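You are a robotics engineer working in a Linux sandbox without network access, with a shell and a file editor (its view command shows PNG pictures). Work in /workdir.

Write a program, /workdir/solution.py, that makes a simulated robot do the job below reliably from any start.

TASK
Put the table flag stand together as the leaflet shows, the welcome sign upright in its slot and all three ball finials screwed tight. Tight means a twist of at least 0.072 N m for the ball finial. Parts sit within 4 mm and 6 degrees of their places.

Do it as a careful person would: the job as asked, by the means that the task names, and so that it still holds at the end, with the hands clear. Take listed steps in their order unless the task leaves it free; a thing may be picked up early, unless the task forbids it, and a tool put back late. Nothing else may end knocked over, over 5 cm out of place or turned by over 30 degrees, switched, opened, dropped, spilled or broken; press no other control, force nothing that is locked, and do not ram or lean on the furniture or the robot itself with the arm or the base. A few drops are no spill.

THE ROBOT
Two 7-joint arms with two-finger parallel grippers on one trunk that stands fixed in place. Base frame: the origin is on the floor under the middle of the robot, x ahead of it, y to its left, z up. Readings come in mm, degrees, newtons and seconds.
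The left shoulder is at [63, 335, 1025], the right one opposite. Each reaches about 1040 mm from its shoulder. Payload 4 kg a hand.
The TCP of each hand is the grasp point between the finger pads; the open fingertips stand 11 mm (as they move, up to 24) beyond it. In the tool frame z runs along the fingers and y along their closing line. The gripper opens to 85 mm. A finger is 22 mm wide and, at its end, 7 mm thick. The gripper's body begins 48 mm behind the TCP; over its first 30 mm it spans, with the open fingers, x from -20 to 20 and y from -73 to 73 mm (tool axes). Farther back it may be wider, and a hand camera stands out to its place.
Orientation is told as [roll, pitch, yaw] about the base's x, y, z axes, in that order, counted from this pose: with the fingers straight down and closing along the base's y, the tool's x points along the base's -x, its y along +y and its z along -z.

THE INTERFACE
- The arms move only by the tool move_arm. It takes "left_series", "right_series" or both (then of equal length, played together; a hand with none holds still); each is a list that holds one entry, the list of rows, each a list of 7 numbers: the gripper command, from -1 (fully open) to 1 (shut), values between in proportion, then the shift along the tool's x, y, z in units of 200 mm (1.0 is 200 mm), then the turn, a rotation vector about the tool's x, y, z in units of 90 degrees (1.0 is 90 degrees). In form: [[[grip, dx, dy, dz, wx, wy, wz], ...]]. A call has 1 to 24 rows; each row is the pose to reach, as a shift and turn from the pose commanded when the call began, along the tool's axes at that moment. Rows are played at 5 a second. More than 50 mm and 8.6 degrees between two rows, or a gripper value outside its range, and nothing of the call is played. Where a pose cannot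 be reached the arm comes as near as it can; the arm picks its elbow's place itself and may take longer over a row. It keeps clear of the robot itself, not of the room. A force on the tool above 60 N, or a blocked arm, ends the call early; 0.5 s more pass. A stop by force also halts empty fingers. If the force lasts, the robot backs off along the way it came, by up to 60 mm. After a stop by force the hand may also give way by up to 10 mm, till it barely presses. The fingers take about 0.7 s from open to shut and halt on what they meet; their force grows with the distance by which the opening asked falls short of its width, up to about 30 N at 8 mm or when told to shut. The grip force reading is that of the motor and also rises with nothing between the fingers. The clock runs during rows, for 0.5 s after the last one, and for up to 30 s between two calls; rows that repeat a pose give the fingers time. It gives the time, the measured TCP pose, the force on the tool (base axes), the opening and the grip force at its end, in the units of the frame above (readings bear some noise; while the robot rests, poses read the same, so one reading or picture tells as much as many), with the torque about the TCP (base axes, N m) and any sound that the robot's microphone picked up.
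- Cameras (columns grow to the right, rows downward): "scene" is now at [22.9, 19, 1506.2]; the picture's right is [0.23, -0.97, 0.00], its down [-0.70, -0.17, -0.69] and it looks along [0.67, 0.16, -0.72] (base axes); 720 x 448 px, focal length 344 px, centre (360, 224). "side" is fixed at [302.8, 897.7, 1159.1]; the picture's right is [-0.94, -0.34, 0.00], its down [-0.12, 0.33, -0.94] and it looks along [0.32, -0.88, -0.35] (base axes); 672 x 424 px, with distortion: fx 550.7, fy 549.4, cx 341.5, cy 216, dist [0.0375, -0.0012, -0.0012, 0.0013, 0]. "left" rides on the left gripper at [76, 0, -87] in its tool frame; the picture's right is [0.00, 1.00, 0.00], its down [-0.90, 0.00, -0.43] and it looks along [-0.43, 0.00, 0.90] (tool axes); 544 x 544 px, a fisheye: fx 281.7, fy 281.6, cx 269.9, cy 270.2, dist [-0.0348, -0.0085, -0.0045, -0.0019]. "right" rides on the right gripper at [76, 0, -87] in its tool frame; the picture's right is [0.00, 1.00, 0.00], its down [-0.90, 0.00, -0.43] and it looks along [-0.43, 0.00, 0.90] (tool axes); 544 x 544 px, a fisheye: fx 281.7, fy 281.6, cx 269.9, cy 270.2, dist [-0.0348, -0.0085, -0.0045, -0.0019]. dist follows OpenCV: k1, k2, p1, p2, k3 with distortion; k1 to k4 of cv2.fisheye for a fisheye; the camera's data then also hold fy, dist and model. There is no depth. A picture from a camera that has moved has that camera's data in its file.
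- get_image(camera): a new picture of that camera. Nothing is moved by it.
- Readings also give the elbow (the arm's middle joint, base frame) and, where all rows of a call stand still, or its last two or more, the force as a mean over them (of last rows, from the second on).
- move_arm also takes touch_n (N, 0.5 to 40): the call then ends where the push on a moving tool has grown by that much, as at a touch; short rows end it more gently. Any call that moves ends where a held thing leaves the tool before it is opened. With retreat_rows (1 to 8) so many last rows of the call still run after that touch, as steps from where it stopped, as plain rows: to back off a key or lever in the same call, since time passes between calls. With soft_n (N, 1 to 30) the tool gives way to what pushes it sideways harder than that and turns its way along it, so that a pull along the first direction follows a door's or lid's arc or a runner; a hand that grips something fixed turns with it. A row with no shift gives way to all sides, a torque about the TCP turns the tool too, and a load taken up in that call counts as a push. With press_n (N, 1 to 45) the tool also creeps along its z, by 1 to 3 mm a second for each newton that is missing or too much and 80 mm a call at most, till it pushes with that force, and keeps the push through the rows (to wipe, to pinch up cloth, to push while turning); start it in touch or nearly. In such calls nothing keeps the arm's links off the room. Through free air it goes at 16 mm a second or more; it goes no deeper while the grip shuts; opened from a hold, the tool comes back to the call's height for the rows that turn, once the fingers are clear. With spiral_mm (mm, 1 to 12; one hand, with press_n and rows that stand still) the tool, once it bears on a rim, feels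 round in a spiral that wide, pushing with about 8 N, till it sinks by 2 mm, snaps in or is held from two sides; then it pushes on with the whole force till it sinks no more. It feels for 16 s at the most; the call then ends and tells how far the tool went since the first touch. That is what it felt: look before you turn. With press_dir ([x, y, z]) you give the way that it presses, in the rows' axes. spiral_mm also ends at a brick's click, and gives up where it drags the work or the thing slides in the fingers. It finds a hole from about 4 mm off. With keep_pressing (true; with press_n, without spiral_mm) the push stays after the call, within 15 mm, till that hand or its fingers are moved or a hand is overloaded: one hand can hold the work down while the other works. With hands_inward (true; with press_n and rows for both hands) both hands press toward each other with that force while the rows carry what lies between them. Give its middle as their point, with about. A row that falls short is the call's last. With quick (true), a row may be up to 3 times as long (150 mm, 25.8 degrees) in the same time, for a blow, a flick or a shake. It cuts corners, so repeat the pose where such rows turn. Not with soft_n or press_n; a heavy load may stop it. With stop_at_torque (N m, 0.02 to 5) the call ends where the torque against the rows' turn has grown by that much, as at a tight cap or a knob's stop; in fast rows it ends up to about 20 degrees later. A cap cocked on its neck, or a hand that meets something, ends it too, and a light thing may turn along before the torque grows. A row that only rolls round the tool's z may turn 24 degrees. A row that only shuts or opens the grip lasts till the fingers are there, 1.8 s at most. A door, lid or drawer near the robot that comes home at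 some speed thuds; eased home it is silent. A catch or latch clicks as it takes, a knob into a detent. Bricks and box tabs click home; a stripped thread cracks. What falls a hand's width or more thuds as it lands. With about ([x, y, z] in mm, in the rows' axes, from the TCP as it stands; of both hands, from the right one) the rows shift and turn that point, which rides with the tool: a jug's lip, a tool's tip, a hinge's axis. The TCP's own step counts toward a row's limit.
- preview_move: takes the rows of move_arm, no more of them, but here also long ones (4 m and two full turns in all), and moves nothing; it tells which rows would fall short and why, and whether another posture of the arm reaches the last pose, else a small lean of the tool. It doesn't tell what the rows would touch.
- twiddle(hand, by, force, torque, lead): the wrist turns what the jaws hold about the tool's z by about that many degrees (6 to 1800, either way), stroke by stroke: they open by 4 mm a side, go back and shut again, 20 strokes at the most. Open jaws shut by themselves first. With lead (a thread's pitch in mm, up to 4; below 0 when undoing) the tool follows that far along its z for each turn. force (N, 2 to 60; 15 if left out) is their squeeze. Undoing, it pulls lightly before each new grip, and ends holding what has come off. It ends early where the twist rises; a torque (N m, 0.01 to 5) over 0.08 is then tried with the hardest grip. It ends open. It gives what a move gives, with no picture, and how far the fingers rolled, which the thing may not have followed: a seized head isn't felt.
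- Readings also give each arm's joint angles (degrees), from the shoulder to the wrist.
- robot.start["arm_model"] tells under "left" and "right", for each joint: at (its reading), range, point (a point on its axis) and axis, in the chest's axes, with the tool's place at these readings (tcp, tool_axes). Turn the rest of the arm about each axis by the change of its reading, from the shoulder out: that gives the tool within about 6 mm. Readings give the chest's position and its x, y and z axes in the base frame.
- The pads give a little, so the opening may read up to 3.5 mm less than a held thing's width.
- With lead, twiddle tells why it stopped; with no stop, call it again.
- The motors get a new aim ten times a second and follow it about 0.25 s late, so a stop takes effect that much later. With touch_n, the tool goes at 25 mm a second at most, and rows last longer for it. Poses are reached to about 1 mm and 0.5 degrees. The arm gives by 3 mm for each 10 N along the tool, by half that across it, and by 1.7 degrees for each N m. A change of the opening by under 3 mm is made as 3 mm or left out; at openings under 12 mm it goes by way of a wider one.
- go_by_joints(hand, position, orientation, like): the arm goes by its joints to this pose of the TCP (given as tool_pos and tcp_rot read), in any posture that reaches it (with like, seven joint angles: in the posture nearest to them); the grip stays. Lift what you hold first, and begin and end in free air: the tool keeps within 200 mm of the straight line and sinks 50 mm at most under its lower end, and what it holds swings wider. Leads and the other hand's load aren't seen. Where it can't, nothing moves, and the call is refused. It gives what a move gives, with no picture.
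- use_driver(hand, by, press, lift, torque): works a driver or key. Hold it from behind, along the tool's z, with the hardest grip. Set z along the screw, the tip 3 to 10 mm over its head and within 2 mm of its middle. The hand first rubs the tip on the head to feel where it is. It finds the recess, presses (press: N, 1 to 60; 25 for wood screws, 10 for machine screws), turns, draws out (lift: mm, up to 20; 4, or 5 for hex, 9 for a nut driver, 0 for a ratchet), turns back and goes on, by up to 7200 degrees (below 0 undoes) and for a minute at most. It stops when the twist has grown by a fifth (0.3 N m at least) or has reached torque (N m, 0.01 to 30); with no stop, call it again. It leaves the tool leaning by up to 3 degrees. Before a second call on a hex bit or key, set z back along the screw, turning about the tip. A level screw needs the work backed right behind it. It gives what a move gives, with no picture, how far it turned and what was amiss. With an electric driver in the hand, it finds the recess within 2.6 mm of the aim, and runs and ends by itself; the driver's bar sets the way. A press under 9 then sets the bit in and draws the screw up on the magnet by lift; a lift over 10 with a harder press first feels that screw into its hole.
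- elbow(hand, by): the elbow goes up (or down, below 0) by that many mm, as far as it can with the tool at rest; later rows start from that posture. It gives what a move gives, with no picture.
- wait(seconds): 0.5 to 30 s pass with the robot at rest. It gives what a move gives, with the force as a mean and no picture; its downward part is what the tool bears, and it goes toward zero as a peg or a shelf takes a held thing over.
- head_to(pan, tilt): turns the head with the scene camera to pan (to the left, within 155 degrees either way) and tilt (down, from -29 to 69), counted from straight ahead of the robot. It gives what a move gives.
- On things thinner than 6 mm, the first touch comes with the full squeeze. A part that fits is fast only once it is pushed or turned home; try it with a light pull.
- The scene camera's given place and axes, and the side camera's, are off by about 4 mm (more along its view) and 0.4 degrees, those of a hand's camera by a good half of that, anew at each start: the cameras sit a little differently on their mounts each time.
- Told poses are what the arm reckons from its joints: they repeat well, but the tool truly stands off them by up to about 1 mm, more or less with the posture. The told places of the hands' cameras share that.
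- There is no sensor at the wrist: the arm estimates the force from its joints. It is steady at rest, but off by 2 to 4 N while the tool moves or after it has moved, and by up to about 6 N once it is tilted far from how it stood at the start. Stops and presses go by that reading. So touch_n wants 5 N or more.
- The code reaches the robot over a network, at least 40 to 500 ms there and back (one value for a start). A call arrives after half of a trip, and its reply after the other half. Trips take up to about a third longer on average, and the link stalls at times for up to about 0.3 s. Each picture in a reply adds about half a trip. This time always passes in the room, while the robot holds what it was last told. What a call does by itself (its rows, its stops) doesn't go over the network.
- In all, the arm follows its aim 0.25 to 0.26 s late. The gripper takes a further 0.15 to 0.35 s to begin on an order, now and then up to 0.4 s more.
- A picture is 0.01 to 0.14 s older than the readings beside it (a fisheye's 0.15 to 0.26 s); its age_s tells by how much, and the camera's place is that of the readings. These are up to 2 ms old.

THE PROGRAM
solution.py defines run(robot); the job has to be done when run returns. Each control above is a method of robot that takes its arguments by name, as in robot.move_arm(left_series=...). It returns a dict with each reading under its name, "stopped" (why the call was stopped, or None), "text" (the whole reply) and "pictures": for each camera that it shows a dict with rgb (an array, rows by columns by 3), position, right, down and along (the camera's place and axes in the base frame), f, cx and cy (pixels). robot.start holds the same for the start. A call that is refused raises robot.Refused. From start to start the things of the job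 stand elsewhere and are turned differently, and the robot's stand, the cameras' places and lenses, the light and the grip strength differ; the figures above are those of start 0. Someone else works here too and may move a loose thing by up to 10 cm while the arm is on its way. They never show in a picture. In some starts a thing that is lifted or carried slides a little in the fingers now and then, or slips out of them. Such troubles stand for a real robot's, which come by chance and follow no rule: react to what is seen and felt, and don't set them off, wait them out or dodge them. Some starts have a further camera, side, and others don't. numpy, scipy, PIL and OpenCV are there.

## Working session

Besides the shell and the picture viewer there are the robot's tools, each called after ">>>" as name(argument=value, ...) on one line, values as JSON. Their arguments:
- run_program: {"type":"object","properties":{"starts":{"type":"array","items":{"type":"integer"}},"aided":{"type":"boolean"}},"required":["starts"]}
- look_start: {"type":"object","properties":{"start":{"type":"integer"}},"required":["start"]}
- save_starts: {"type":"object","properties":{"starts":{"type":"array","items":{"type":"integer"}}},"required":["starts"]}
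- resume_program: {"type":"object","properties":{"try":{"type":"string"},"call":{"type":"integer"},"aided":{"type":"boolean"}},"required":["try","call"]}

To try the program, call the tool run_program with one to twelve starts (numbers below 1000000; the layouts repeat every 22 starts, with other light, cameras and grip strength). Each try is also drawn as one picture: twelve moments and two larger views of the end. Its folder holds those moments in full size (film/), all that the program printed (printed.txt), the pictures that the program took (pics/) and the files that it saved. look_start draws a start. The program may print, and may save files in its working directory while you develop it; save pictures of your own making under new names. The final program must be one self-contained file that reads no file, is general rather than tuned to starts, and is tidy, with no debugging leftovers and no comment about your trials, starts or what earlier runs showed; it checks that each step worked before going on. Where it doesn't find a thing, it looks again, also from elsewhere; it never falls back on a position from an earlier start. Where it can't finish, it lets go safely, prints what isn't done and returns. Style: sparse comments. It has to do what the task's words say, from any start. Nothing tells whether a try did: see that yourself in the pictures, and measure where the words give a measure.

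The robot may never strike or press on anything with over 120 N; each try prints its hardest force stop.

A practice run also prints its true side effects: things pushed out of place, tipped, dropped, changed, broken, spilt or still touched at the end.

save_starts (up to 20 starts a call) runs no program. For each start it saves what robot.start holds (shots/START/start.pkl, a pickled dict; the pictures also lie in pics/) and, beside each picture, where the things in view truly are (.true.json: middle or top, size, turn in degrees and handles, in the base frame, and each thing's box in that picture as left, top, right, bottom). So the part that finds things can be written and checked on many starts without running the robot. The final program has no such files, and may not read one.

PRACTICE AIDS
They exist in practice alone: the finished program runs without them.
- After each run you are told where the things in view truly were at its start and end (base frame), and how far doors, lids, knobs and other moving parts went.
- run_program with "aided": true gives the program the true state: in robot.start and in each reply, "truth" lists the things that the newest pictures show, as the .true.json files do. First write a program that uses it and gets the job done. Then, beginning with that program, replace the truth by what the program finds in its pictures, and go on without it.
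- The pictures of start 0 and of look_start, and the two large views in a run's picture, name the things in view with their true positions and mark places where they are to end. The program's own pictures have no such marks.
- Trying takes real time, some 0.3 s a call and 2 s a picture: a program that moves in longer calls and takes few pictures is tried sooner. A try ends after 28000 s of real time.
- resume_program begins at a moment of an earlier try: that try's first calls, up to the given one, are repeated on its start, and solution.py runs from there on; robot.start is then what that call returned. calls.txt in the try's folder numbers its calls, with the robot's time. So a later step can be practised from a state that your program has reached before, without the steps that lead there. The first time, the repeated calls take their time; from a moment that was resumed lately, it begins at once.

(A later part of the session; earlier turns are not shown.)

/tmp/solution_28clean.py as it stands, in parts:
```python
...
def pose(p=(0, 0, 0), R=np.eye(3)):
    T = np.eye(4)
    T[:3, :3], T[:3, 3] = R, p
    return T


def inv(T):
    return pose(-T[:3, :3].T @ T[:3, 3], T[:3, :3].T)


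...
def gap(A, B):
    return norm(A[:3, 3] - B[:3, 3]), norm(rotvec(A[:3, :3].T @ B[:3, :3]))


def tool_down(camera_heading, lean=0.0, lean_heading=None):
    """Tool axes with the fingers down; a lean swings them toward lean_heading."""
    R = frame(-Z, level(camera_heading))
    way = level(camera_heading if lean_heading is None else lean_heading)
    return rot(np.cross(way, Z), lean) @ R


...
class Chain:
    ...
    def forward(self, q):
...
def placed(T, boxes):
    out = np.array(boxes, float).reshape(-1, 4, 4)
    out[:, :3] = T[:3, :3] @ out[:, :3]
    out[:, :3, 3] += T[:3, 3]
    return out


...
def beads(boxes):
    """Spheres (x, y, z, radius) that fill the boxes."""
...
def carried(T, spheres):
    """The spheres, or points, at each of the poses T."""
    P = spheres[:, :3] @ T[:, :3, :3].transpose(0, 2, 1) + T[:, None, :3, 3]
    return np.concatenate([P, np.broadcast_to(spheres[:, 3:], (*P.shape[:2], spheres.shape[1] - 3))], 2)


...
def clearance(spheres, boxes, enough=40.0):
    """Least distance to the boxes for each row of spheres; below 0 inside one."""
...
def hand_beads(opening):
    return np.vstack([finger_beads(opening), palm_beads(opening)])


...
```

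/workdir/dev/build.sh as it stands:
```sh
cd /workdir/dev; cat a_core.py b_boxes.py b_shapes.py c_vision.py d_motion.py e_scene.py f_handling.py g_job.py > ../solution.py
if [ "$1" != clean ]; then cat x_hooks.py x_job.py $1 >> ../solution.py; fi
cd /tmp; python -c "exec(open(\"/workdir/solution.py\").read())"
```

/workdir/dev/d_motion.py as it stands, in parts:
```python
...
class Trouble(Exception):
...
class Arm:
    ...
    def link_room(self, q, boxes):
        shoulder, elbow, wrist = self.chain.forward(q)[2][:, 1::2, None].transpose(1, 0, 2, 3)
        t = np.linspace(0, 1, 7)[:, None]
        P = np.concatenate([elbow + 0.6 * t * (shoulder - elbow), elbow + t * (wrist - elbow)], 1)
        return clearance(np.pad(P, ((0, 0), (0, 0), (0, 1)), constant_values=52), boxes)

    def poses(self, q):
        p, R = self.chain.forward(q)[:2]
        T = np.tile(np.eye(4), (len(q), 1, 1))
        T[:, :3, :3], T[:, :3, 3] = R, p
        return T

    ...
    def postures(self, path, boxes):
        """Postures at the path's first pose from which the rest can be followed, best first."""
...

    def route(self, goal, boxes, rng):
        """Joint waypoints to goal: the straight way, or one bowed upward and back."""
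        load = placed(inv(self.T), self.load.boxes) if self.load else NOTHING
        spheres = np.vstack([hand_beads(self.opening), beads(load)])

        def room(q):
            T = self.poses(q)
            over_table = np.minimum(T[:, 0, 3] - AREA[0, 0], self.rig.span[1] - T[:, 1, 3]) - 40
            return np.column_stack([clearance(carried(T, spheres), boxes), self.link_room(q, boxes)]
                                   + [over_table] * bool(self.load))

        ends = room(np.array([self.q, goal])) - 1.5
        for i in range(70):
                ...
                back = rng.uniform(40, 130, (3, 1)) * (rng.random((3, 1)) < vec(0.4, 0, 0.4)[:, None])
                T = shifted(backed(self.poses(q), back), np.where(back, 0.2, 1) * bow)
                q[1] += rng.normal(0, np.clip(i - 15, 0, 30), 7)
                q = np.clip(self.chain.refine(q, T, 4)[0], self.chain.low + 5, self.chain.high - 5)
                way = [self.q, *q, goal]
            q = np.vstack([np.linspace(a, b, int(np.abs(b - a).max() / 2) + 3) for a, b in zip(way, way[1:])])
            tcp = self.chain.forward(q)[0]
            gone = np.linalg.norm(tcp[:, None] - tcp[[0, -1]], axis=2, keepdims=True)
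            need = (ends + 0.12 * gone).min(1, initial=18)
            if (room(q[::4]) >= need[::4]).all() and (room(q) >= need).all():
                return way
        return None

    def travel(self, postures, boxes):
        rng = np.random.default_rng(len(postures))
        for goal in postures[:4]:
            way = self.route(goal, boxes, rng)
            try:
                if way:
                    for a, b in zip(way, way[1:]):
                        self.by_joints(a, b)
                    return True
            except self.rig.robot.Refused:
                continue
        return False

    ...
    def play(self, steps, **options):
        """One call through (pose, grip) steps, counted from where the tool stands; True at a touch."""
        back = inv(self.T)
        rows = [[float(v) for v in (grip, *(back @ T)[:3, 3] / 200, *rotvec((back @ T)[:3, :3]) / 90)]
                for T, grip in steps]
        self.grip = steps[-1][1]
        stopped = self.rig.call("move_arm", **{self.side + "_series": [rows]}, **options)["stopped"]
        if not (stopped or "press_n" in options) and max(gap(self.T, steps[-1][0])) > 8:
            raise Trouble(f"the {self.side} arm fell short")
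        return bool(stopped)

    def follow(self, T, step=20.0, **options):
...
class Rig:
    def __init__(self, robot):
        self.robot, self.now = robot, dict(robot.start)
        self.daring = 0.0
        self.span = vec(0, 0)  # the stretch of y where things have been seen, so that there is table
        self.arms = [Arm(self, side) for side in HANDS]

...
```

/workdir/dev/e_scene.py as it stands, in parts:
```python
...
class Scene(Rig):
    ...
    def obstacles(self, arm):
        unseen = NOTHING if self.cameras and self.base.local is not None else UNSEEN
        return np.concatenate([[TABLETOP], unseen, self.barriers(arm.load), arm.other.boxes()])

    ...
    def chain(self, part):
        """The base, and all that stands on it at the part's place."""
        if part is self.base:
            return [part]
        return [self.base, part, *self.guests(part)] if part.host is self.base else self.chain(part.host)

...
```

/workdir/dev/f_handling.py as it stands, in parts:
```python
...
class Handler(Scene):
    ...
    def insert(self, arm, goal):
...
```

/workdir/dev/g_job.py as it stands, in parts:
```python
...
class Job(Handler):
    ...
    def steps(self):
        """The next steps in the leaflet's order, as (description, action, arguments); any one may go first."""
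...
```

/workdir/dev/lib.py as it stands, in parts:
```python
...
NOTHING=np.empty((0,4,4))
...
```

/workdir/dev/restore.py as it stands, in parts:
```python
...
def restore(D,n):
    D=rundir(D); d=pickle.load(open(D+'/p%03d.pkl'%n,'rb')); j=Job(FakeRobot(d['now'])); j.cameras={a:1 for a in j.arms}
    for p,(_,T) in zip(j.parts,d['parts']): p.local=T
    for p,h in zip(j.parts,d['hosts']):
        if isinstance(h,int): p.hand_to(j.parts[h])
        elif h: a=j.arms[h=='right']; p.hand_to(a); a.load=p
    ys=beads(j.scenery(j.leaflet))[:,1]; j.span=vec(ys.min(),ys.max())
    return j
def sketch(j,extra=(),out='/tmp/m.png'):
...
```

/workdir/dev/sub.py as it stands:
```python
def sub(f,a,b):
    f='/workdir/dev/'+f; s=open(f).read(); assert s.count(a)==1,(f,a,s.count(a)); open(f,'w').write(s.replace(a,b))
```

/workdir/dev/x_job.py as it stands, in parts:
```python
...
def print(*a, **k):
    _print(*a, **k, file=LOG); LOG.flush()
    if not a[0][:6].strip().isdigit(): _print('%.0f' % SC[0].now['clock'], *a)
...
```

```bash
cd /workdir/dev; cat e_scene.py; cat /tmp/a.py
```

```text
# ----------------------------------------------------------------- looking

LENS, SIGHT = vec(76, 0, -87), unit(vec(-0.43, 0, 0.903))
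PAST_FINGERS = [rot(Y, 14) @ SIGHT, rot(Y, 34) @ SIGHT]
NARROW = 20.0
VIEWS = np.array([pose(R=tool_down(way + camera, lean, way)) for way in range(0, 360, 30)
                  for lean in (0, 15, 30, 45, 60, 74, 87) for camera in range(0, 360 if lean else 1, 90)])
TABLETOP = box((AREA[0, 0], 1500), (-1500, 700), (TABLE - 40, TABLE - 1))
SURROUNDS = np.array([box((-200, 110), (-250, 250), (0, 1560)), box((AREA[1, 0], 1500), (-1500, 700), (TABLE, 1100)),
                      box((AREA[0, 0], 1500), (-1500, AREA[0, 1] - 20), (TABLE, TABLE + 50))])
CHAIR_BACK = box((765, 1500), (55, 800), (TABLE - 200, 990))  # past the table's left end, counted from the last thing
UNSEEN = np.array([box(*AREA.T, (TABLE, 925)), box((860, 1000), AREA[:, 1], (TABLE, 1020))])


def aimed(T, target, sight):
    """The poses T, shifted so that target lies at sight from the hand camera."""
    return shifted(T, target - T[..., :3, :3] @ (LENS + sight) - T[..., :3, 3])


class Scene(Rig):
    """What is known of the things on the table, and the looks that keep it true."""

    def __init__(self, robot):
        super().__init__(robot)
        self.rng = np.random.default_rng(0)
        self.cameras = {}
        self.leaflet, self.base, self.sign = Part("leaflet", LEAFLET), Part("base", BASE), Part("welcome sign", SIGN)
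        self.masts = [Part("tall mast", TALL_MAST), Part("short mast", SHORT_MAST), Part("short mast", SHORT_MAST)]
        self.flags = [Part("pink flag", PINK_FLAG), Part("red flag", RED_FLAG), Part("white flag", WHITE_FLAG)]
        self.finials = [Part("ball finial", FINIAL) for _ in range(3)]
        self.holders = [Part("sign holder", SIGN_HOLDER), Part("mast holder", MAST_HOLDER),
                        Part("flag holder", FLAG_HOLDER)]
        self.pieces = [self.sign, *self.masts, *self.flags, *self.finials]
        self.parts = [self.leaflet, self.base, *self.pieces, *self.holders]

    def scenery(self, *ignored):
        return np.concatenate([NOTHING] + [part.boxes for part in self.parts if part not in ignored])

    def barriers(self, *ignored):
        return np.concatenate([SURROUNDS, [shifted(CHAIR_BACK, self.span[1] * Y)], self.scenery(*ignored)])

    def obstacles(self, arm):
        unseen = NOTHING if self.cameras and self.base.local is not None else UNSEEN
        return np.concatenate([[TABLETOP], unseen, self.barriers(arm.load), arm.other.boxes()])

    def widen_span(self, boxes):
        ys = np.append(beads(boxes)[:, 1], self.span)
        self.span = vec(ys.min(), ys.max())

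    def ranked(self, costs, count):
        """Indices of the cheapest choices, shuffled a little once a step has failed."""
        order = np.argsort(costs + self.daring * self.rng.normal(size=len(costs)))[:count]
        return order[np.isfinite(costs[order])]

    def reach(self, arm, path):
        """Brings the arm to the path's first pose, in a posture that can follow the rest."""
        boxes = self.obstacles(arm)
        return arm.travel(arm.postures(path, boxes), boxes)

    def rest(self, arm):
        spot = (560, min(arm.out * 330, self.span[1] - 70), 1020) if arm.load else (430, arm.out * 450, 1050)
        rests = [pose(spot, tool_down(way, 10)) for way in (0, -60 * arm.out, 60 * arm.out)]
        return any(max(gap(arm.T, T)) < 10 for T in rests) or any(self.reach(arm, [T]) for T in rests)

    def park(self, arm):
        if not (self.rest(arm) or self.rest(arm.other) and self.rest(arm)):
            raise Trouble(f"the {arm.side} arm finds no way back")

    def snap(self, arm):
        self.call("wait", seconds=0.5)
        data = self.robot.get_image(camera=arm.side)["pictures"][arm.side]
        picture = Picture(data, arm.T, np.concatenate([arm.boxes(), arm.other.boxes()]))
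        if arm in self.cameras:
            picture.develop(*self.cameras[arm])
        return picture

    def snaps(self, arm):
        return [self.snap(arm), self.snap(arm.other)]

    def look(self, arm, points, slope, distance, others=(), ignored=(), keep_clear=NOTHING):
        """A picture of the points, from about that slope and from another side than the places in others."""
        target = points.mean(0)
        T = np.concatenate([aimed(VIEWS, target, k * distance * sight)
                            for k in (1, 1.25, 1.6) for sight in PAST_FINGERS])
        eyes = T[:, :3, 3] + T[:, :3, :3] @ LENS
        way = unit(target - eyes)
        cost = (arm.strain(T) + 3 * np.linalg.norm(eyes - target, axis=1) / distance
                + ((np.degrees(np.arcsin(-way[:, 2])) - slope) / 14) ** 2
                + np.linalg.norm(T[:, :3, :3] - arm.T[:3, :3], axis=(1, 2)) / 3
                + np.maximum(0, arm.out * (arm.other.T[1, 3] - T[:, 1, 3])) / 15)
        for eye in others:
            cost += 6 * (way @ unit(target - eye)) ** 2
        near = self.ranked(cost, 500)
        boxes = np.concatenate([self.obstacles(arm), keep_clear])
        near = near[clearance(carried(T[near], hand_beads(NARROW)), boxes, 20) > 15][:120]
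        screens = np.concatenate([self.scenery(*ignored), arm.other.boxes()])
        brass = self.scenery(*ignored, *(part for part in self.parts if part not in self.masts + self.finials))
        cost = cost[near] + [10 * hidden(eyes[i], points, screens).mean()
                             + 3 * hidden(eyes[i], 3 * points - 2 * eyes[i], brass).mean() for i in near]
        arm.open_to(NARROW)
        for i in near[self.ranked(cost, 25)]:
            if arm.travel(arm.postures([T[i]], boxes), boxes):
                return [self.snap(arm)]
        return []

    def close_ups(self, part, slopes=(70, 45)):
        riders = self.guests(part)
        points = np.vstack([apply(part.T, part.shape.probes[0][1])] + [rider.middle for rider in riders])
        distance = 140 + 0.5 * np.ptp(part.shape.corners, axis=0).max()
        pictures = []
        for arm in self.arms[::1 if part.middle[1] > 0 else -1]:
            if not arm.load and len(pictures) < len(slopes):
                self.park(arm.other)
                for slope in slopes[len(pictures):]:
                    pictures += self.look(arm, points, slope, distance, [p.eye for p in pictures], [part, *riders])
        if not pictures:
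            raise Trouble(f"there is no view of the {part.name}")
        return pictures

    def guests(self, host):
        return [part for guest in self.pieces if guest.host is host for part in (guest, *self.guests(guest))]

    def absent(self, part, pictures):
        return presence(part, pictures, self.scenery(part)) < 0.25

    def expect(self, parts, pictures):
        for part in parts:
            if self.absent(part, pictures):
                raise Trouble(f"the {part.name} isn't where it was")

    def lose(self, part):
        for lost in [part, *self.guests(part)]:
            lost.host = lost.local = None

    def locate(self, kind, pictures, ignored=(), sure=0.4, slack=1.0):
        """Candidate places for loose parts of one kind, as (quality, pose), the best first."""
        shape, screens = kind[0].shape, [self.leaflet, *self.guests(kind[0])]
        colours, ignored = {shape.probes[0][0], shape.solids[0][0]}, [*kind, *ignored]
        decoys = [B for part in self.parts if part not in ignored
                  for B, (colour, _) in zip(part.boxes, part.shape.solids) if colour in colours or part in screens]
        return search(shape, pictures, self.scenery(*ignored), np.reshape(decoys, (-1, 4, 4)), self.rng, len(kind),
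                      sure, slack, [part.T for part in kind if part.local is not None])

    def examine(self, part):
        """Finds a loose part anew from close by; gives the pictures, or none if it isn't to be seen there."""
        for _ in range(3):
            pictures, before = self.close_ups(part), part.middle
            found = [(quality - norm(apply(T, part.shape.middle) - before) / 1000, T)
                     for quality, T in self.locate([part], pictures, sure=0.55, slack=1.5) if quality > 0.3]
            if not found:
                break
            part.T = max(found, key=lambda f: f[0])[1]
            if part is self.sign and part.T[2, 2] < 0.9:
                part.T = right_way_up(part, pictures)
            self.place_holders()
            if norm(part.middle - before) < 15:
                self.widen_span(part.boxes)
                return pictures
        return []

    def place_holders(self):
        def standing(part):
            return part.local is not None and not part.host and part.T[2, 2] > 0.9

        if standing(self.sign) and self.sign.T[2, 3] > TABLE + 4:
            self.holders[0].T = pose((*self.sign.T[:2, 3], TABLE), frame(Z, self.sign.T[:3, 0]))
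        if all(map(standing, self.masts)):
            feet = np.array([mast.T[:3, 3] for mast in self.masts])
            line = np.linalg.svd(feet - feet.mean(0))[2][0]
            self.holders[1].T = pose((*feet.mean(0)[:2], TABLE), frame(Z, line))

    def overview(self):
        pictures, again = [], bool(self.cameras)
        for arm in self.arms:
            if arm.load:
                continue
            self.park(arm.other)
            own, rows = [], (420, 200) if arm.out > 0 else (-240, -20)
            for x, y, R in [(x, y, R) for x, R, order in ((740, tool_down(0, 25), 1), (590, tool_down(0, 25), -1),
                                                          (600, tool_down(180, 12, 0), 1)) for y in rows[::order]]:
                shake = again * self.rng.uniform(-1, 1, 3)
                target = (x, y, TABLE + 10) + shake * (40, 70, 0)
                if self.reach(arm, [aimed(pose(R=rot(Z, 35 * shake[2]) @ R), target, 350 * SIGHT)]):
                    arm.open_to(85)
                    own.append(self.snap(arm))
            if own and arm not in self.cameras:
                wood = np.median(np.vstack([picture.table_tones() for picture in own]), 0)
                for picture in own:
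                    picture.develop(wood, np.zeros(3))
                self.cameras[arm] = wood, lens_offset(own, 85)
                for picture in own:
                    picture.develop(*self.cameras[arm])
            pictures += own
        return pictures

    def survey(self):
        """Looks the table over and finds everything that lies loose on it."""
        pictures, doubtful = self.overview(), []
        loose = [part for part in (self.leaflet, self.base, *self.pieces, self.holders[2]) if not part.host]
        while loose:
            kind = [part for part in loose if part.shape is loose[0].shape]
            found = self.locate(kind, pictures, loose)
            spare = [T for _, T in found[len(kind):]][:2]
            for part, (quality, T) in zip(kind, found + [(0, None)] * len(kind)):
                loose.remove(part)
                if quality < 0.4 and part in self.pieces:
                    doubtful.append((part, [lead for lead in (T, *spare) if lead is not None]))
                if T is not None or part in self.pieces:
                    part.local = T
            self.place_holders()
        self.widen_span(self.scenery(self.leaflet, *(part for part, _ in doubtful)))
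        for part, leads in doubtful:
            for part.local in leads:
                if self.examine(part):
                    break
            else:
                part.local = None

    def find(self, part):
        """Looks closely at a loose part, and after anything near it that seems to have moved."""
        for attempt in range(3):
            pictures = [] if part.local is None else self.examine(part)
            if pictures:
                moved = [other for other in (self.base, *self.pieces) if other is not part and not other.host
                         and other.local is not None and self.absent(other, pictures)]
                if attempt or all(map(self.examine, moved)):
                    return pictures
            self.survey()
        raise Trouble(f"the {part.name} isn't to be found")

    def chain(self, part):
        """The base, and all that stands on it at the part's place."""
        if part is self.base:
            return [part]
        return [self.base, part, *self.guests(part)] if part.host is self.base else self.chain(part.host)

    def prior(self, part):
        """Sets a part of the stand back in its seat, but for its play there, and gives that play."""
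        R, p = part.local[:3, :3], part.local[:3, 3]
        if part is self.base:
            part.local, sigma = pose((*p[:2], TABLE), frame(Z, R[:, 0])), vec(2.5, 2.5, 1.2, 0.25, 0.25, 1.2)
        elif part is self.sign:
            part.local, sigma = pose(SLOT - 8 * Z, frame(Z, X * R[0, 0])), vec(1.5, 0.3, 0.3, 2, 0.3, 0.3)
        elif part in self.masts:
            hole = min(HOLES, key=lambda hole: norm(hole - p))
            R = frame(R[:, 2] * (1, 1, max(1, angle(R[:, 2], Z) / 3)), R[:, 0])
            part.local, sigma = pose(hole - 21 * R[:, 2], R), vec(0.5, 0.5, 0.5, 1.2, 1.2, 0)
        elif part in self.flags:
            part.local = pose((top_of(part.host) - SLEEVE) * Z, frame(Z * R[2, 2], R[:, 0]))
            sigma = vec(0.4, 0.4, 0.3, 0.7, 0.7, 8)
        else:
            top = top_of(part.host) - ENGAGED
            part.local, sigma = pose(np.clip(p[2], top - THREAD, top) * Z), vec(0.2, 0.2, 1.5, 0.5, 0.5, 0)
        return part.T, sigma

    def inspect(self, part, pictures):
        """Fits the stand at the part's place to the pictures."""
        parts = self.chain(part)
        fit(parts, [*map(self.prior, parts)], pictures, self.scenery(*parts))
        for flag in set(parts) & set(self.flags):
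            before, flag.T = flag.T, swivelled(flag, pictures, self.scenery(flag))
            if gap(before, flag.T)[1] > 1:
                fit(parts, [*map(self.prior, parts)], pictures, self.scenery(*parts))

    def review(self):
        """Looks the stand over; what no longer sits on it counts as lost."""
        pictures = self.find(self.base)
        for part in self.guests(self.base):
            if part.host is self.base:
                self.inspect(part, pictures)
            if part.host and self.absent(part, pictures):
                nearer = self.close_ups(part, (45, 25))
                self.inspect(part, nearer)
                if self.absent(part, nearer):
                    self.lose(part)
import sys; sys.path.insert(0,'/workdir/dev')
from restore import *
j=restore('040_start109',168)
a=j.arms[1]; l=j.arms[0]
for park_left in (0,1):
    if park_left:
        T=pose((430,450,1050),tool_down(0,10)); q=l.postures([T],j.obstacles(l))[0]
        j.now['left_joint angles']=q; j.now['left_tool_pos']=T[:3,3]; j.now['left_tcp_rot']=Rotation.from_matrix(T[:3,:3]@DOWN).as_euler('xyz',degrees=True)
    boxes=j.obstacles(a)
    for way in (0,60,-60):
        T=pose((430,-450,1050),tool_down(way,10)); P=a.postures([T],boxes)
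        rng=np.random.default_rng(len(P))
        for g in P[:4]:
            t=time.time(); w=a.route(g,boxes,rng); print(park_left,way,g,None if w is None else len(w),'%.1f'%(time.time()-t))
```

```bash
cd /workdir/dev; cat x_hooks.py x_job.py; cat lg.sh; cat restore.py; cat b_boxes.py
```

```text
import pickle, time, traceback
np.set_printoptions(precision=1, suppress=True, linewidth=170)
TRUTH = {}
T0 = time.process_time()
def log(*a):
    print('%6.0f' % SC[0].now['clock'], *a, flush=True)
SC = []
_init = Scene.__init__
def init(s, robot):
    SC.append(s); s.count = 0; s.note = ''
    get = robot.get_image
    def get_image(**k):
        r = get(**k); s.truth = r.get('truth') or []; s.raw = r['pictures'][k['camera']]; return r
    robot.get_image = get_image
    _init(s, robot)
Scene.__init__ = init
_snap = Scene.snap
def snap(s, arm):
    p = _snap(s, arm); s.count += 1; p.n = s.count; p.side = arm.side; p.truth = s.truth
    cv2.imwrite('p%03d.jpg' % p.n, s.raw['rgb'][..., ::-1], [cv2.IMWRITE_JPEG_QUALITY, 97, cv2.IMWRITE_JPEG_SAMPLING_FACTOR, cv2.IMWRITE_JPEG_SAMPLING_FACTOR_444])
    pickle.dump(dict(pic={k: v for k, v in s.raw.items() if k != 'rgb'}, side=arm.side, tool=p.tool, blockers=p.blockers, camera=s.cameras.get(arm), truth=s.truth,
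                     parts=[(q.name, None if q.local is None else q.T) for q in s.parts], hosts=[s.parts.index(q.host) if q.host in s.parts else q.host and q.host.side for q in s.parts], now={k: v for k, v in s.now.items() if k not in ('pictures', 'text', 'truth', 'arm_model')}), open('p%03d.pkl' % p.n, 'wb'))
    return p
Scene.snap = snap
def versus(part, truth):
    ts = [t for t in truth if t['name'] == part.name.replace('base', 'flag stand base')]
    if part.local is None: return 'NONE'
    if not ts: return ''
    t = min(ts, key=lambda t: norm(part.middle - t['centre']))
    yaw = heading(-part.T[:3, 2] if 'finial' in part.name else part.T[:3, 0])
    if part.name.endswith(('mast', 'finial')) and part.host: return 'err %s tilt %.0f/%s' % (part.middle - t['centre'], angle(part.T[:3, 2], Z), t['tilt'])
    return 'err %s yaw %.0f/%.0f tilt %.0f/%s' % (part.middle - t['centre'], yaw, t['yaw'], angle(part.T[:3, 2], Z), t['tilt'])
_examine = Scene.examine
def examine(s, part):
    r = _examine(s, part); log('examine', part.name, bool(r), 'p%d' % s.count, part.middle, versus(part, s.truth)); return r
Scene.examine = examine
_play = Arm.play
def play(arm, steps, **o):
    A = arm.T
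    try: return _play(arm, steps, **o)
    except Trouble as t:
        if 'short' in str(t): log('SHORT', A[:3, 3], '->', steps[-1][0][:3, 3], 'at', arm.T[:3, 3], np.array(gap(arm.T, steps[-1][0])), arm.q, 'other', arm.other.T[:3, 3], arm.other.q, '\n', arm.rig.now['text'][:900])
        raise
Arm.play = play

FITS = []
def logged(f):
    def g(parts, priors, pictures, scenery, *a, **k):
        before = [p.T for p in parts]; DEPTH.append(1)
        seen, matched = f(parts, priors, pictures, scenery, *a, **k); DEPTH.pop()
        if parts[0].name and not DEPTH:
            FITS.append(dict(clock=SC[0].now['clock'], pics=[p.n for p in pictures], names=[p.name for p in parts], hosts=[parts.index(p.host) if p.host in parts else None for p in parts], before=before, after=[p.T for p in parts], priors=priors, scenery=scenery, seen=seen, matched=matched))
            pickle.dump(FITS[-1], open('f%03d.pkl' % len(FITS), 'wb'))
            SC[0].note = 'f%d p%s ' % (len(FITS), ','.join(str(p.n) for p in pictures)) + '; '.join('%s %s d%s %s' % (p.name[:6], ' '.join('%d/%d' % (m, s) for m, s in zip(matched[i], seen[i])), p.middle - apply(before[i], p.shape.middle), versus(p, pictures[-1].truth + pictures[0].truth)) for i, p in enumerate(parts))
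        return seen, matched
    return g
DEPTH = []
fit, track = logged(fit), logged(track)
def hook(cls, name, before=None, after=None):
    f = getattr(cls, name)
    def g(s, *a, **k):
        if before: log(name, before(s, *a, **k))
        r = f(s, *a, **k)
        if after: log(' ' + name, after(s, r, *a, **k))
        return r
    setattr(cls, name, g)
hook(Scene, 'survey', lambda s: '', lambda s, r: [p.name for p in s.parts if p.local is None])
hook(Handler, 'pick', lambda s, p, n: '%s %s w%.0f slew %.0f lean %.0f %s' % (p.name, n.arm.side, n.grasps.width, n.grasps.slew, angle(n.T[:3, 2], -Z), n.T[:3, 3]))
hook(Handler, 'close_in', None, lambda s, r, a, T, *x: '%s open %.1f off %s F %s | %s' % (a.side, a.opening, a.T[:3, 3] - T[:3, 3], s.now[a.side + '_wrist_force'], s.note))
hook(Handler, 'fit_load', None, lambda s, r, *a: s.note)
hook(Handler, 'carry', None, lambda s, r, a, *g: '%s lean %.0f' % (r[1], angle(a.T[:3, 2], -Z)))
hook(Handler, 'confirm', None, lambda s, r, *a: s.note)
hook(Handler, 'set_aside', lambda s, p, *a: p.name, lambda s, r, *a: r)
hook(Goal, 'offset', None, lambda s, r, *a: np.array(r))
hook(Scene, 'inspect', None, lambda s, r, *a: s.note)
hook(Scene, 'review', lambda s: '')
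hook(Scene, 'lose', lambda s, p: p.name)
hook(Handler, 'shove', lambda s, p, o, *a: '%s %d options' % (p.name, sum(np.isfinite(x[0]) for x in o)), lambda s, r, p, *a: (r, p.middle))
hook(Handler, 'hand_over', lambda s, p, *a: p.name, lambda s, r, *a: r)
hook(Job, 'aim', lambda s, f, *a: '%s %s from %.0f' % (f.name, a, s.aside(f)))
hook(Job, 'draw_base', lambda s: s.base.middle, lambda s, r: s.base.middle)
hook(Job, 'screwing_plan', None, lambda s, r, *a: (r[0].side, np.array(r[1]), r[2][0][:3, 3], 'lean %.0f' % angle(r[2][0][:3, 2], -Z)))
hook(Job, 'twist', None, lambda s, r, a, c, l, b, e: '%.0f open %.1f/%.1f grip %s/%s F %s T %s | F %s T %s' % (e - b, a.opening, a.other.opening, s.now[a.side + '_finger_force'], s.now[a.other.side + '_finger_force'], s.now[a.side + '_wrist_force'], s.now[a.side + '_torque'], s.now[a.other.side + '_wrist_force'], s.now[a.other.side + '_torque']))
_left = Job.thread_left
def thread_left(f):
    r = _left(f); log('  left %.2f' % r); return r
Job.thread_left = staticmethod(thread_left)
_absent = Scene.absent
def absent(s, part, pictures):
    v = presence(part, pictures, s.scenery(part))
    if v < 0.5: log('presence', part.name, '%.2f' % v, [p.n for p in pictures])
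    return _absent(s, part, pictures)
Scene.absent = absent
_call = Rig.call
def call(s, name, **k):
    try: r = _call(s, name, **k)
    except s.robot.Refused as e:
        log('REFUSED', name, e, np.array(k.get('position', 0)), np.array(k.get('like', 0)), 'from', np.array(s.now[k.get('hand', 'left') + '_joint angles'])); raise
    odd = {a: b for a, b in r.items() if a not in ('text', 'pictures', 'truth', 'clock', 'taken') and not a.startswith(('left_', 'right_', 'chest', 'head')) and 'allow a turn' not in a and a != 'stops so far' and b is not None}
    if odd: log('  !', name, str(r.get('stopped') or odd)[:90].replace('the force on the tool changed by as much as was asked','touch').split('; the')[0], [v for a, v in odd.items() if 'went' in a] or '')
    return r
Rig.call = call
_run = run
_print = print
def print(*a, **k):
    _print(*a, **k, file=LOG); LOG.flush()
    if not a[0][:6].strip().isdigit(): _print('%.0f' % SC[0].now['clock'], *a)
LOG = open('log.txt', 'w')
class Enough(BaseException): pass
LIMIT, TROUBLES = 3600, 6
_steps = Job.steps
def steps(s):
    r = _steps(s); log('STEP', [x[0] for x in r], 'cpu %.0f' % (time.process_time() - T0))
    s.troubles = getattr(s, 'troubles', 0) + (s.daring > 0)
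    if r and (s.now['clock'] > LIMIT or s.troubles > TROUBLES): raise Enough
    return r
Job.steps = steps
def run(robot):
    try: _run(robot)
    except Enough: print('stopped early')
    finally:
        s = SC[0]; print('cpu %.0f pictures %d' % (time.process_time() - T0, s.count))
# lg.sh run from to : log lines by clock, the last fitted part only
awk -v a=$2 -v b=$3 '{ if ($1+0>0) t=$1; if (t>=a && t<=b) print }' /workdir/runs/$1/log.txt | sed -E 's/(f[0-9]+ p[0-9,]+) .*; ([^;]*)$/\1 .. \2/' | grep -v -E "review|REFUSED" | cut -c1-${W:-170}
from lib import *
def restore(D,n):
    D=rundir(D); d=pickle.load(open(D+'/p%03d.pkl'%n,'rb')); j=Job(FakeRobot(d['now'])); j.cameras={a:1 for a in j.arms}
    for p,(_,T) in zip(j.parts,d['parts']): p.local=T
    for p,h in zip(j.parts,d['hosts']):
        if isinstance(h,int): p.hand_to(j.parts[h])
        elif h: a=j.arms[h=='right']; p.hand_to(a); a.load=p
    ys=beads(j.scenery(j.leaflet))[:,1]; j.span=vec(ys.min(),ys.max())
    return j
def sketch(j,extra=(),out='/tmp/m.png'):
    ims=[]
    for A,o in ((np.array([[0,-1,0],[-1,0,0]]),(700,1050)),(np.array([[1,0,0],[0,0,-1]]),(0,1500))):
        im=np.full((1050,1400 if not ims else 1100,3),255,np.uint8)
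        for bs,c in ((j.scenery(j.leaflet),(0,120,0)),(j.arms[0].boxes(),(255,0,0)),(j.arms[1].boxes(),(0,0,255)),(extra,(0,0,0))):
            for B in bs: cv2.polylines(im,[cv2.convexHull(np.int32(apply(B,grid((-1,1),(-1,1),(-1,1))*B[3,:3])@A.T+o))],True,c,1,cv2.LINE_AA)
        ims.append(im)
    cv2.imwrite(out,cv2.resize(np.hstack(ims),None,fx=.6,fy=.6,interpolation=cv2.INTER_AREA))


# ------------------------------------------------------------------- boxes

NOTHING = np.empty((0, 4, 4))


def box(x, y, z):
    """An oriented box: a pose whose last row holds the half sizes."""
    low, high = np.sort(np.array([x, y, z], float)).T
    B = pose((low + high) / 2)
    B[3, :3] = (high - low) / 2
    return B


def placed(T, boxes):
    out = np.array(boxes, float).reshape(-1, 4, 4)
    out[:, :3] = T[:3, :3] @ out[:, :3]
    out[:, :3, 3] += T[:3, 3]
    return out


def grid(*axes):
    return np.stack(np.meshgrid(*axes, indexing="ij"), -1).reshape(-1, len(axes))


def beads(boxes):
    """Spheres (x, y, z, radius) that fill the boxes."""
    out = [np.empty((0, 4))]
    for B in boxes:
        radius = B[3, :3].min()
        room = B[3, :3] - radius
        counts = np.ceil(2 * room / max(1.3 * radius, 6) - 0.05).astype(int) + 1
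        P = apply(B, grid(*[np.linspace(-r, r, n) for r, n in zip(room, counts)]))
        out.append(np.column_stack([P, np.full(len(P), radius)]))
    return np.vstack(out)


def carried(T, spheres):
    """The spheres, or points, at each of the poses T."""
    P = spheres[:, :3] @ T[:, :3, :3].transpose(0, 2, 1) + T[:, None, :3, 3]
    return np.concatenate([P, np.broadcast_to(spheres[:, 3:], (*P.shape[:2], spheres.shape[1] - 3))], 2)


def dots(points):
    return np.concatenate([points, 0 * points[..., :1]], -1)


def clearance(spheres, boxes, enough=40.0):
    """Least distance to the boxes for each row of spheres; below 0 inside one."""
    S = spheres.reshape(-1, 4)
    least = np.full(len(S), float(enough))
    for B in boxes:
        reach = np.abs(B[:3, :3]) @ B[3, :3] + enough
        near = np.flatnonzero(np.abs(S[:, 2] - B[2, 3]) < reach[2] + S[:, 3])
        near = near[(np.abs(S[near, :2] - B[:2, 3]) < reach[:2] + S[near, 3:]).all(1)]
        out = np.abs((S[near, :3] - B[:3, 3]) @ B[:3, :3]) - B[3, :3]
        d = np.linalg.norm(np.maximum(out, 0), axis=1) + np.minimum(out.max(1), 0)
        least[near] = np.minimum(least[near], d - S[near, 3])
    return least.reshape(spheres.shape[:2]).min(1, initial=enough)


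def hidden(eye, points, boxes, slack=0.3):
    """Which of the points lie behind a box as seen from eye."""
    R, half = boxes[:, :3, :3], boxes[:, None, 3, :3]
    origin = (eye - boxes[:, None, :3, 3]) @ R
    way = (points - eye) @ R + 1e-9
    a, b = (-half - origin) / way, (half - origin) / way
    enter, leave = np.minimum(a, b).max(2), np.maximum(a, b).min(2)
    end = 1 - slack / np.linalg.norm(points - eye, axis=1)
    return ((enter < leave) & (enter > 0) & (enter < end)).any(0)


def fingertip(opening):
    """How far the fingers end beyond the TCP."""
    return np.sqrt(57.15 ** 2 - (opening / 2 - 4.9) ** 2) - 32.05


def hand_boxes(opening):
    inner, tip = opening / 2, fingertip(opening)
    outer = 63 + 0.13 * opening
    fingers = [((-11, 11), (inner, inner + 7), (tip - 37, tip)),
               ((-11, 11), (inner, inner + 13), (tip - 44, tip - 6)),
               ((-19, 19), (inner + 2, inner + 31), (tip - 68, tip - 42)),
               ((-19, 19), (inner + 8, (inner + 31 + outer) / 2), (tip - 82, tip - 55)),
               ((-19, 19), (25, outer), (-78 - 0.15 * opening, -52))]
    return np.array([box(x, side * np.array(y), z) for x, y, z in fingers for side in (1, -1)] + [
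        box((-20, 20), (-42, 42), (-104, -48)), box((-38, 38), (-38, 38), (-225, -98)),
        box((-47, 47), (-47, 47), (-356, -190)), box((-58, -28), (-20, 20), (-121, -81)),
        box((35, 79), (-46, 46), (-170, -134)), box((35, 68), (-6, 6), (-124, -103)),
        box((65, 99), (-16, 16), (-116, -82))])


def finger_beads(opening):
    boxes = hand_boxes(opening)[:4]
    corners = [apply(B, grid((-1, 1), (-1, 1), (1,)) * B[3, :3]) for B in boxes]
    return np.vstack([beads(boxes), dots(np.vstack(corners))])


def palm_beads(opening):
    return beads(hand_boxes(opening)[4:])


def hand_beads(opening):
    return np.vstack([finger_beads(opening), palm_beads(opening)])
```

```bash
cd /workdir/dev; export OMP_NUM_THREADS=1; mkdir -p old42; cp *.py old42/; cat > /tmp/b.py <<'E'
import sys; sys.path.insert(0,'/workdir/dev')
from restore import *
j=restore('040_start109',168)
a=j.arms[1]; l=j.arms[0]
print(a.T[:3,3],a.q,a.opening,a.load, 'left',l.T[:3,3])
print(a.chain.forward(a.q[None])[2][0,1::2])
boxes=j.obstacles(a)
T=pose((430,-450,1050),tool_down(0,10)); P=a.postures([T],boxes)
spheres=hand_beads(a.opening)
for goal in P[:2]:
    q=np.linspace(a.q,goal,40); Ts=a.poses(q)
    print(goal)
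    for k in range(0,40,2):
        h=[clearance(carried(Ts[k:k+1],spheres),[B])[0] for B in boxes]; li=[a.link_room(q[k:k+1],[B])[0] for B in boxes]
        print(k,Ts[k,:3,3],'hand %.1f #%d'%(min(h),np.argmin(h)),'link %.1f #%d'%(min(li),np.argmin(li)))
print(len(boxes))
sketch(j)
E
python /tmp/b.py; W=220 sh lg.sh 040_start109 0 99999 | tail -40
```

```text
[681.8 122.9 883.5] [ 49.7  82.5 -25.3  52.8 120.   93.4 140.4] 63.2 None left [ 717.7  148.1 1057. ]
[[  64.2  -333.37 1024.9 ]
 [ 334.23  -15.88 1082.48]
 [ 388.95  223.01  885.55]]
[-20.95   5.01   0.1  101.49  -3.98  64.21  22.49]
0 [681.8  122.88 883.5 ] hand 25.0 #12 link 10.2 #1
2 [704.84  71.35 894.71] hand -5.0 #28 link 16.4 #1
4 [721.27  17.98 905.39] hand -1.1 #26 link 21.4 #1
6 [731.   -36.23 915.49] hand -8.4 #25 link 25.0 #1
8 [734.06 -90.25 925.  ] hand 7.2 #19 link 27.2 #1
10 [ 730.68 -143.02  933.87] hand 40.0 #0 link 28.3 #1
12 [ 721.27 -193.54  942.12] hand 40.0 #0 link 29.2 #1
14 [ 706.41 -240.88  949.76] hand 40.0 #0 link 30.2 #1
16 [ 686.85 -284.21  956.83] hand 40.0 #0 link 31.2 #1
18 [ 663.48 -322.86  963.41] hand 40.0 #0 link 32.3 #1
20 [ 637.31 -356.34  969.59] hand 40.0 #0 link 33.4 #1
22 [ 609.4  -384.38  975.53] hand 40.0 #0 link 34.6 #1
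24 [ 580.85 -406.93  981.42] hand 40.0 #0 link 35.8 #1
26 [ 552.71 -424.15  987.48] hand 40.0 #0 link 37.1 #1
28 [ 525.96 -436.46  993.96] hand 40.0 #0 link 38.4 #1
30 [ 501.43 -444.46 1001.14] hand 40.0 #0 link 39.7 #1
32 [ 479.74 -448.92 1009.33] hand 40.0 #0 link 40.0 #0
34 [ 461.33 -450.74 1018.81] hand 40.0 #0 link 40.0 #0
36 [ 446.35 -450.87 1029.88] hand 40.0 #0 link 40.0 #0
38 [ 434.69 -450.28 1042.79] hand 40.0 #0 link 39.7 #1
[-69.69  10.64 -56.96 100.16   7.22  64.37  11.37]
0 [681.8  122.88 883.5 ] hand 25.0 #12 link 10.2 #1
2 [713.94  55.39 885.41] hand 2.7 #12 link 21.4 #1
4 [735.22 -11.08 887.66] hand -6.4 #26 link 30.4 #1
6 [746.65 -74.98 890.63] hand -13.0 #25 link 37.0 #1
8 [ 749.4  -135.14  894.65] hand 23.1 #25 link 40.0 #0
10 [ 744.69 -190.71  899.93] hand 40.0 #0 link 40.0 #0
12 [ 733.72 -241.12  906.62] hand 40.0 #0 link 40.0 #0
14 [ 717.66 -286.07  914.76] hand 40.0 #0 link 40.0 #0
16 [ 697.58 -325.43  924.3 ] hand 40.0 #0 link 40.0 #0
18 [ 674.44 -359.23  935.09] hand 40.0 #0 link 40.0 #0
20 [ 649.13 -387.6   946.94] hand 40.0 #0 link 40.0 #0
22 [ 622.46 -410.74  959.55] hand 40.0 #0 link 40.0 #0
24 [ 595.15 -428.92  972.62] hand 40.0 #0 link 40.0 #0
26 [ 567.87 -442.48  985.78] hand 40.0 #0 link 40.0 #0
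28 [ 541.27 -451.78  998.68] hand 40.0 #0 link 40.0 #0
30 [ 515.91 -457.27 1010.96] hand 40.0 #0 link 40.0 #0
32 [ 492.34 -459.45 1022.26] hand 40.0 #0 link 40.0 #0
34 [ 471.04 -458.9  1032.28] hand 40.0 #0 link 40.0 #0
36 [ 452.39 -456.26 1040.74] hand 40.0 #0 link 40.0 #0
38 [ 436.69 -452.27 1047.4 ] hand 40.0 #0 link 40.0 #0
69
  1479  carry True lean 90
  1491  fit_load f39 p142,143 .. white  85/219 91/177 d[ 0.   0.3 -0.1] err [ 0.6 -1.2 -0.2] yaw 101/101 tilt 1/1
  1500  fit_load f40 p144,145 .. white  90/199 59/116 d[0.6 0.4 0.5] err [ 0.6 -0.3  0.5] yaw 101/101 tilt 0/0
  1500  offset [0.7 0.6 0.2]
  1508  offset [0.3 0.6 1.2]
  1508  confirm f41 p146,147 .. white  64/173 88/164 d[ 0.4  0.5 -0.5] err [ 1.  -0.9 -0.1] yaw 101/101 tilt 2/1
  1508 STEP ['put the pink flag on', 'put the red flag on'] cpu 97
  1547 examine pink flag True p149 [550.9 158.2 768.7] err [-0.1  1.2  1.7] yaw 80/80 tilt 0/0
  1547 pick pink flag right w2 slew 0 lean 30 [548.4 145.1 799.5]
  1580  close_in right open 1.3 off [-0.4 -0.4  0.1] F [1.2, -0.2, 2.8] | f42 p150 pink f 65/94 d[-0.  -2.5 -0.1] err [-0.2 -1.3  1.7] yaw 80/80 tilt 0/0
  1584  fit_load f43 p151 pink f 40/54 d[-0.  -0.  -0.6] err [ 0.3 -2.   0.5] yaw 78/80 tilt 1/0
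  1597  carry True lean 30
  1620  fit_load f44 p152,153,154 .. pink f 42/68 97/148 61/83 d[ 0.1 -0.3 -0.5] err [-0.8 -1.4 -0. ] yaw 42/42 tilt 1/1
  1630  fit_load f45 p155,156 .. pink f 36/46 47/62 d[ 0.8  1.3 -0.9] err [ 0.2 -0.7 -1.3] yaw 41/41 tilt 1/1
  1630  offset [ 1.2 -0.2  0.8]
  1638  offset [0.6 0.1 0.6]
  1638  confirm f46 p157,158 .. pink f 56/79 64/106 d[ 0.1  0.7 -1.5] err [-0.1 -0.5 -0.8] yaw 41/42 tilt 0/1
  1638 STEP ['put the red flag on'] cpu 106
  1672 examine red flag True p160 [ 605.5 -183.1  751.6] err [-0.5 -1.1 -1.4] yaw 64/64 tilt 93/93
  1672 pick red flag right w55 slew 0 lean 36 [ 598.9 -198.4  765.1]
  1700  close_in right open 54.7 off [-0.4 -0.1 -0. ] F [0.6, -0.3, 2.1] | f47 p161 red fl 109/145 d[0.6 1.1 0. ] err [ 0.1 -0.  -1.4] yaw 63/64 tilt 93/93
  1703  fit_load f48 p162 red fl 124/155 d[-0.2  0.   0.2] err [ 0.5  0.2 -0.5] yaw 64/64 tilt 93/93
  1718  carry True lean 90
  1727  fit_load f49 p163,164 .. red fl 129/155 123/151 d[-0.5 -0.7  0.4] err [ 0.7 -0.7  0.2] yaw 41/41 tilt 0/0
  1736  fit_load f50 p165,166 .. red fl 122/155 60/97 d[ 0.1  0.1 -0.3] err [ 0.4 -0.6 -0.5] yaw 41/42 tilt 0/0
  1736  offset [0.3 0.3 0.7]
  1744  offset [0.2 0.3 0.8]
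  1744  confirm f51 p167,168 .. red fl 115/146 101/137 d[ 0.1  0.2 -0.3] err [ 0.8 -1.5 -0. ] yaw 41/42 tilt 1/1
  1744 STEP ['put a finial on'] cpu 110
Could not put a finial on: the right arm finds no way back
Could not put a finial on: the right arm finds no way back
Could not put a finial on: the right arm finds no way back
  1758 survey 
Could not put a finial on: the right arm finds no way back
Could not put a finial on: the right arm finds no way back
Could not put a finial on: the right arm finds no way back
Could not put a finial on: the right arm finds no way back
Could not draw the hands back: the right arm finds no way back
Not done: the ball finial isn't mounted; the ball finial isn't mounted; the ball finial isn't mounted; a finial isn't tight; a finial isn't tight; a finial isn't tight
cpu 233 pictures 168
```

View /tmp/m.png

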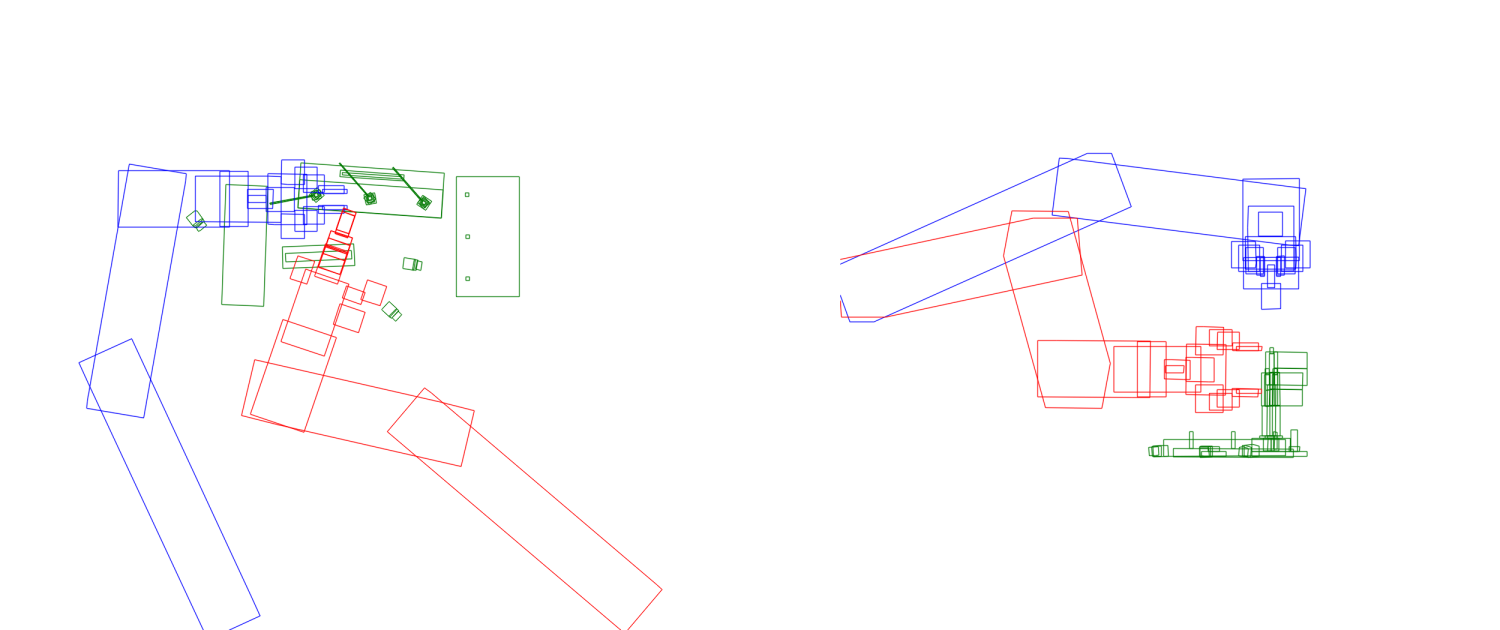

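```bash
cd /workdir/dev; export OMP_NUM_THREADS=1; cat > /tmp/e.py <<'E'
from sub import sub
sub('d_motion.py','''    def route(self, goal, boxes, rng):
        """Joint waypoints to goal: the straight way, or one bowed upward and back."""
        load = placed(inv(self.T), self.load.boxes) if self.load else NOTHING
        spheres = np.vstack([hand_beads(self.opening), beads(load)])
''','''    def route(self, goal, boxes):
        """Joint waypoints to goal: the straight way, or one bowed upward and back."""
        load = placed(inv(self.T), self.load.boxes) if self.load else NOTHING
        spheres, rng = np.vstack([hand_beads(self.opening), beads(load)]), self.rig.rng
''')
sub('d_motion.py','''            return np.column_stack([clearance(carried(T, spheres), boxes), self.link_room(q, boxes)]
                                   + [over_table] * bool(self.load))
''','''            return np.column_stack([clearance(carried(T, spheres), boxes), self.link_room(q, boxes),
                                    over_table if self.load else np.full(len(q), np.inf)])
''')
sub('d_motion.py','''need = (ends + 0.12 * gone).min(1, initial=18)''','''need = (ends + gone * (0.12, 0, 0.12)).min(1, initial=18)''')
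sub('d_motion.py','''        rng = np.random.default_rng(len(postures))
        for goal in postures[:4]:
            way = self.route(goal, boxes, rng)''','''        for goal in postures[:4]:
            way = self.route(goal, boxes)''')
sub('d_motion.py','''        self.daring = 0.0
''','''        self.rng, self.daring = np.random.default_rng(0), 0.0
''')
sub('e_scene.py','''        self.rng = np.random.default_rng(0)
''','')
sub('d_motion.py','''        """One call through (pose, grip) steps, counted from where the tool stands; True at a touch."""''','''        """One call through (pose, grip) steps, counted from where the tool stands; True if it is held back."""''')
sub('d_motion.py','''        if not (stopped or "press_n" in options) and max(gap(self.T, steps[-1][0])) > 8:
            raise Trouble(f"the {self.side} arm fell short")
        return bool(stopped)
''','''        short = max(gap(self.T, steps[-1][0])) > 8
        if short and not options and len(steps) > 1:
            raise Trouble(f"the {self.side} arm fell short")
        return bool(stopped) or short
''')
E
python /tmp/e.py; sed -i 's/a.route(g,boxes,rng)/a.route(g,boxes)/' /tmp/a.py; sh build.sh; python /tmp/a.py; grep -n "route(" *.py | grep -v d_motion; cat lib.py | head -30; grep -h SHORT -A6 ../runs/040_start*/log.txt | cut -c1-300 | head -70
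```

```text
import sys,glob,pickle,time,os
for f in ('a_core','b_boxes','b_shapes','c_vision','d_motion','e_scene','f_handling','g_job'):
    exec(compile(open(f'/workdir/dev/{f}.py').read(),f'/workdir/dev/{f}.py','exec'))
np.set_printoptions(precision=2,suppress=True,linewidth=170)
START=pickle.load(open('/workdir/shots/0/start.pkl','rb'))
class FakeRobot:
    class Refused(Exception): pass
    def __init__(s,now): s.start=dict(now); s.start.setdefault('arm_model',START['arm_model'])
def load_pic(f):
    d=pickle.load(open(f,'rb')); rig=Rig(FakeRobot(d['now'])); a=rig.arms[d['side']=='right']
    p=Picture(d['pic'],a.T,np.concatenate([a.boxes(),a.other.boxes()])); p.side=d['side']; p.name=f; p.opening=a.opening; p.truth=d['truth']; p.raw=d['pic']['rgb']
    return p
NOTHING=np.empty((0,4,4))
def load_run(D,pat='survey',offsets=None):
    if offsets is None and os.path.exists(D+'/offs.pkl'): offsets=pickle.load(open(D+'/offs.pkl','rb'))
    ps=[load_pic(f) for f in sorted(glob.glob(D+f'/snap*{pat}*.pkl'))]
    sv=ps if pat=='survey' else [p for p in ps if 'survey' in p.name] or load_run(D)
    for s in HANDS:
        wood=np.median(np.vstack([p.table_tones() for p in sv if p.side==s]),0)
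        for p in ps:
            if p.side==s: p.wood=wood; p.develop(wood,np.zeros(3) if offsets is None else offsets[s])
    return ps
RUNS=['/workdir/runs/019_start0']+sorted(glob.glob('/workdir/runs/020_*'))
def draw(p,parts,scale=2,crop=None,scenery=np.empty((0,4,4)),gamma=.8):
    im=cv2.resize(np.uint8(255*(p.raw[...,::-1]/255.)**gamma),None,fx=scale,fy=scale,interpolation=cv2.INTER_CUBIC)
    for part in parts:
        r=edges(p,part,np.concatenate([scenery,p.blockers]+[o.boxes for o in parts if o is not part]),2)
        for uv,s,o in zip(p.project(r[:,:3]),r[:,7],r[:,6]):
            cv2.circle(im,tuple(np.int32(((uv+.5)*scale-.5)*16)),12,(0,255,0) if s>.5 and abs(o)<1 else (255,0,255),-1,cv2.LINE_AA,4)
    if crop:Traceback (most recent call last):
  File "/tmp/e.py", line 1, in <module>
    from sub import sub
ModuleNotFoundError: No module named 'sub'
Traceback (most recent call last):
  File "/tmp/a.py", line 14, in <module>
    t=time.time(); w=a.route(g,boxes); print(park_left,way,g,None if w is None else len(w),'%.1f'%(time.time()-t))
                     ~~~~~~~^^^^^^^^^
TypeError: Arm.route() missing 1 required positional argument: 'rng'
```

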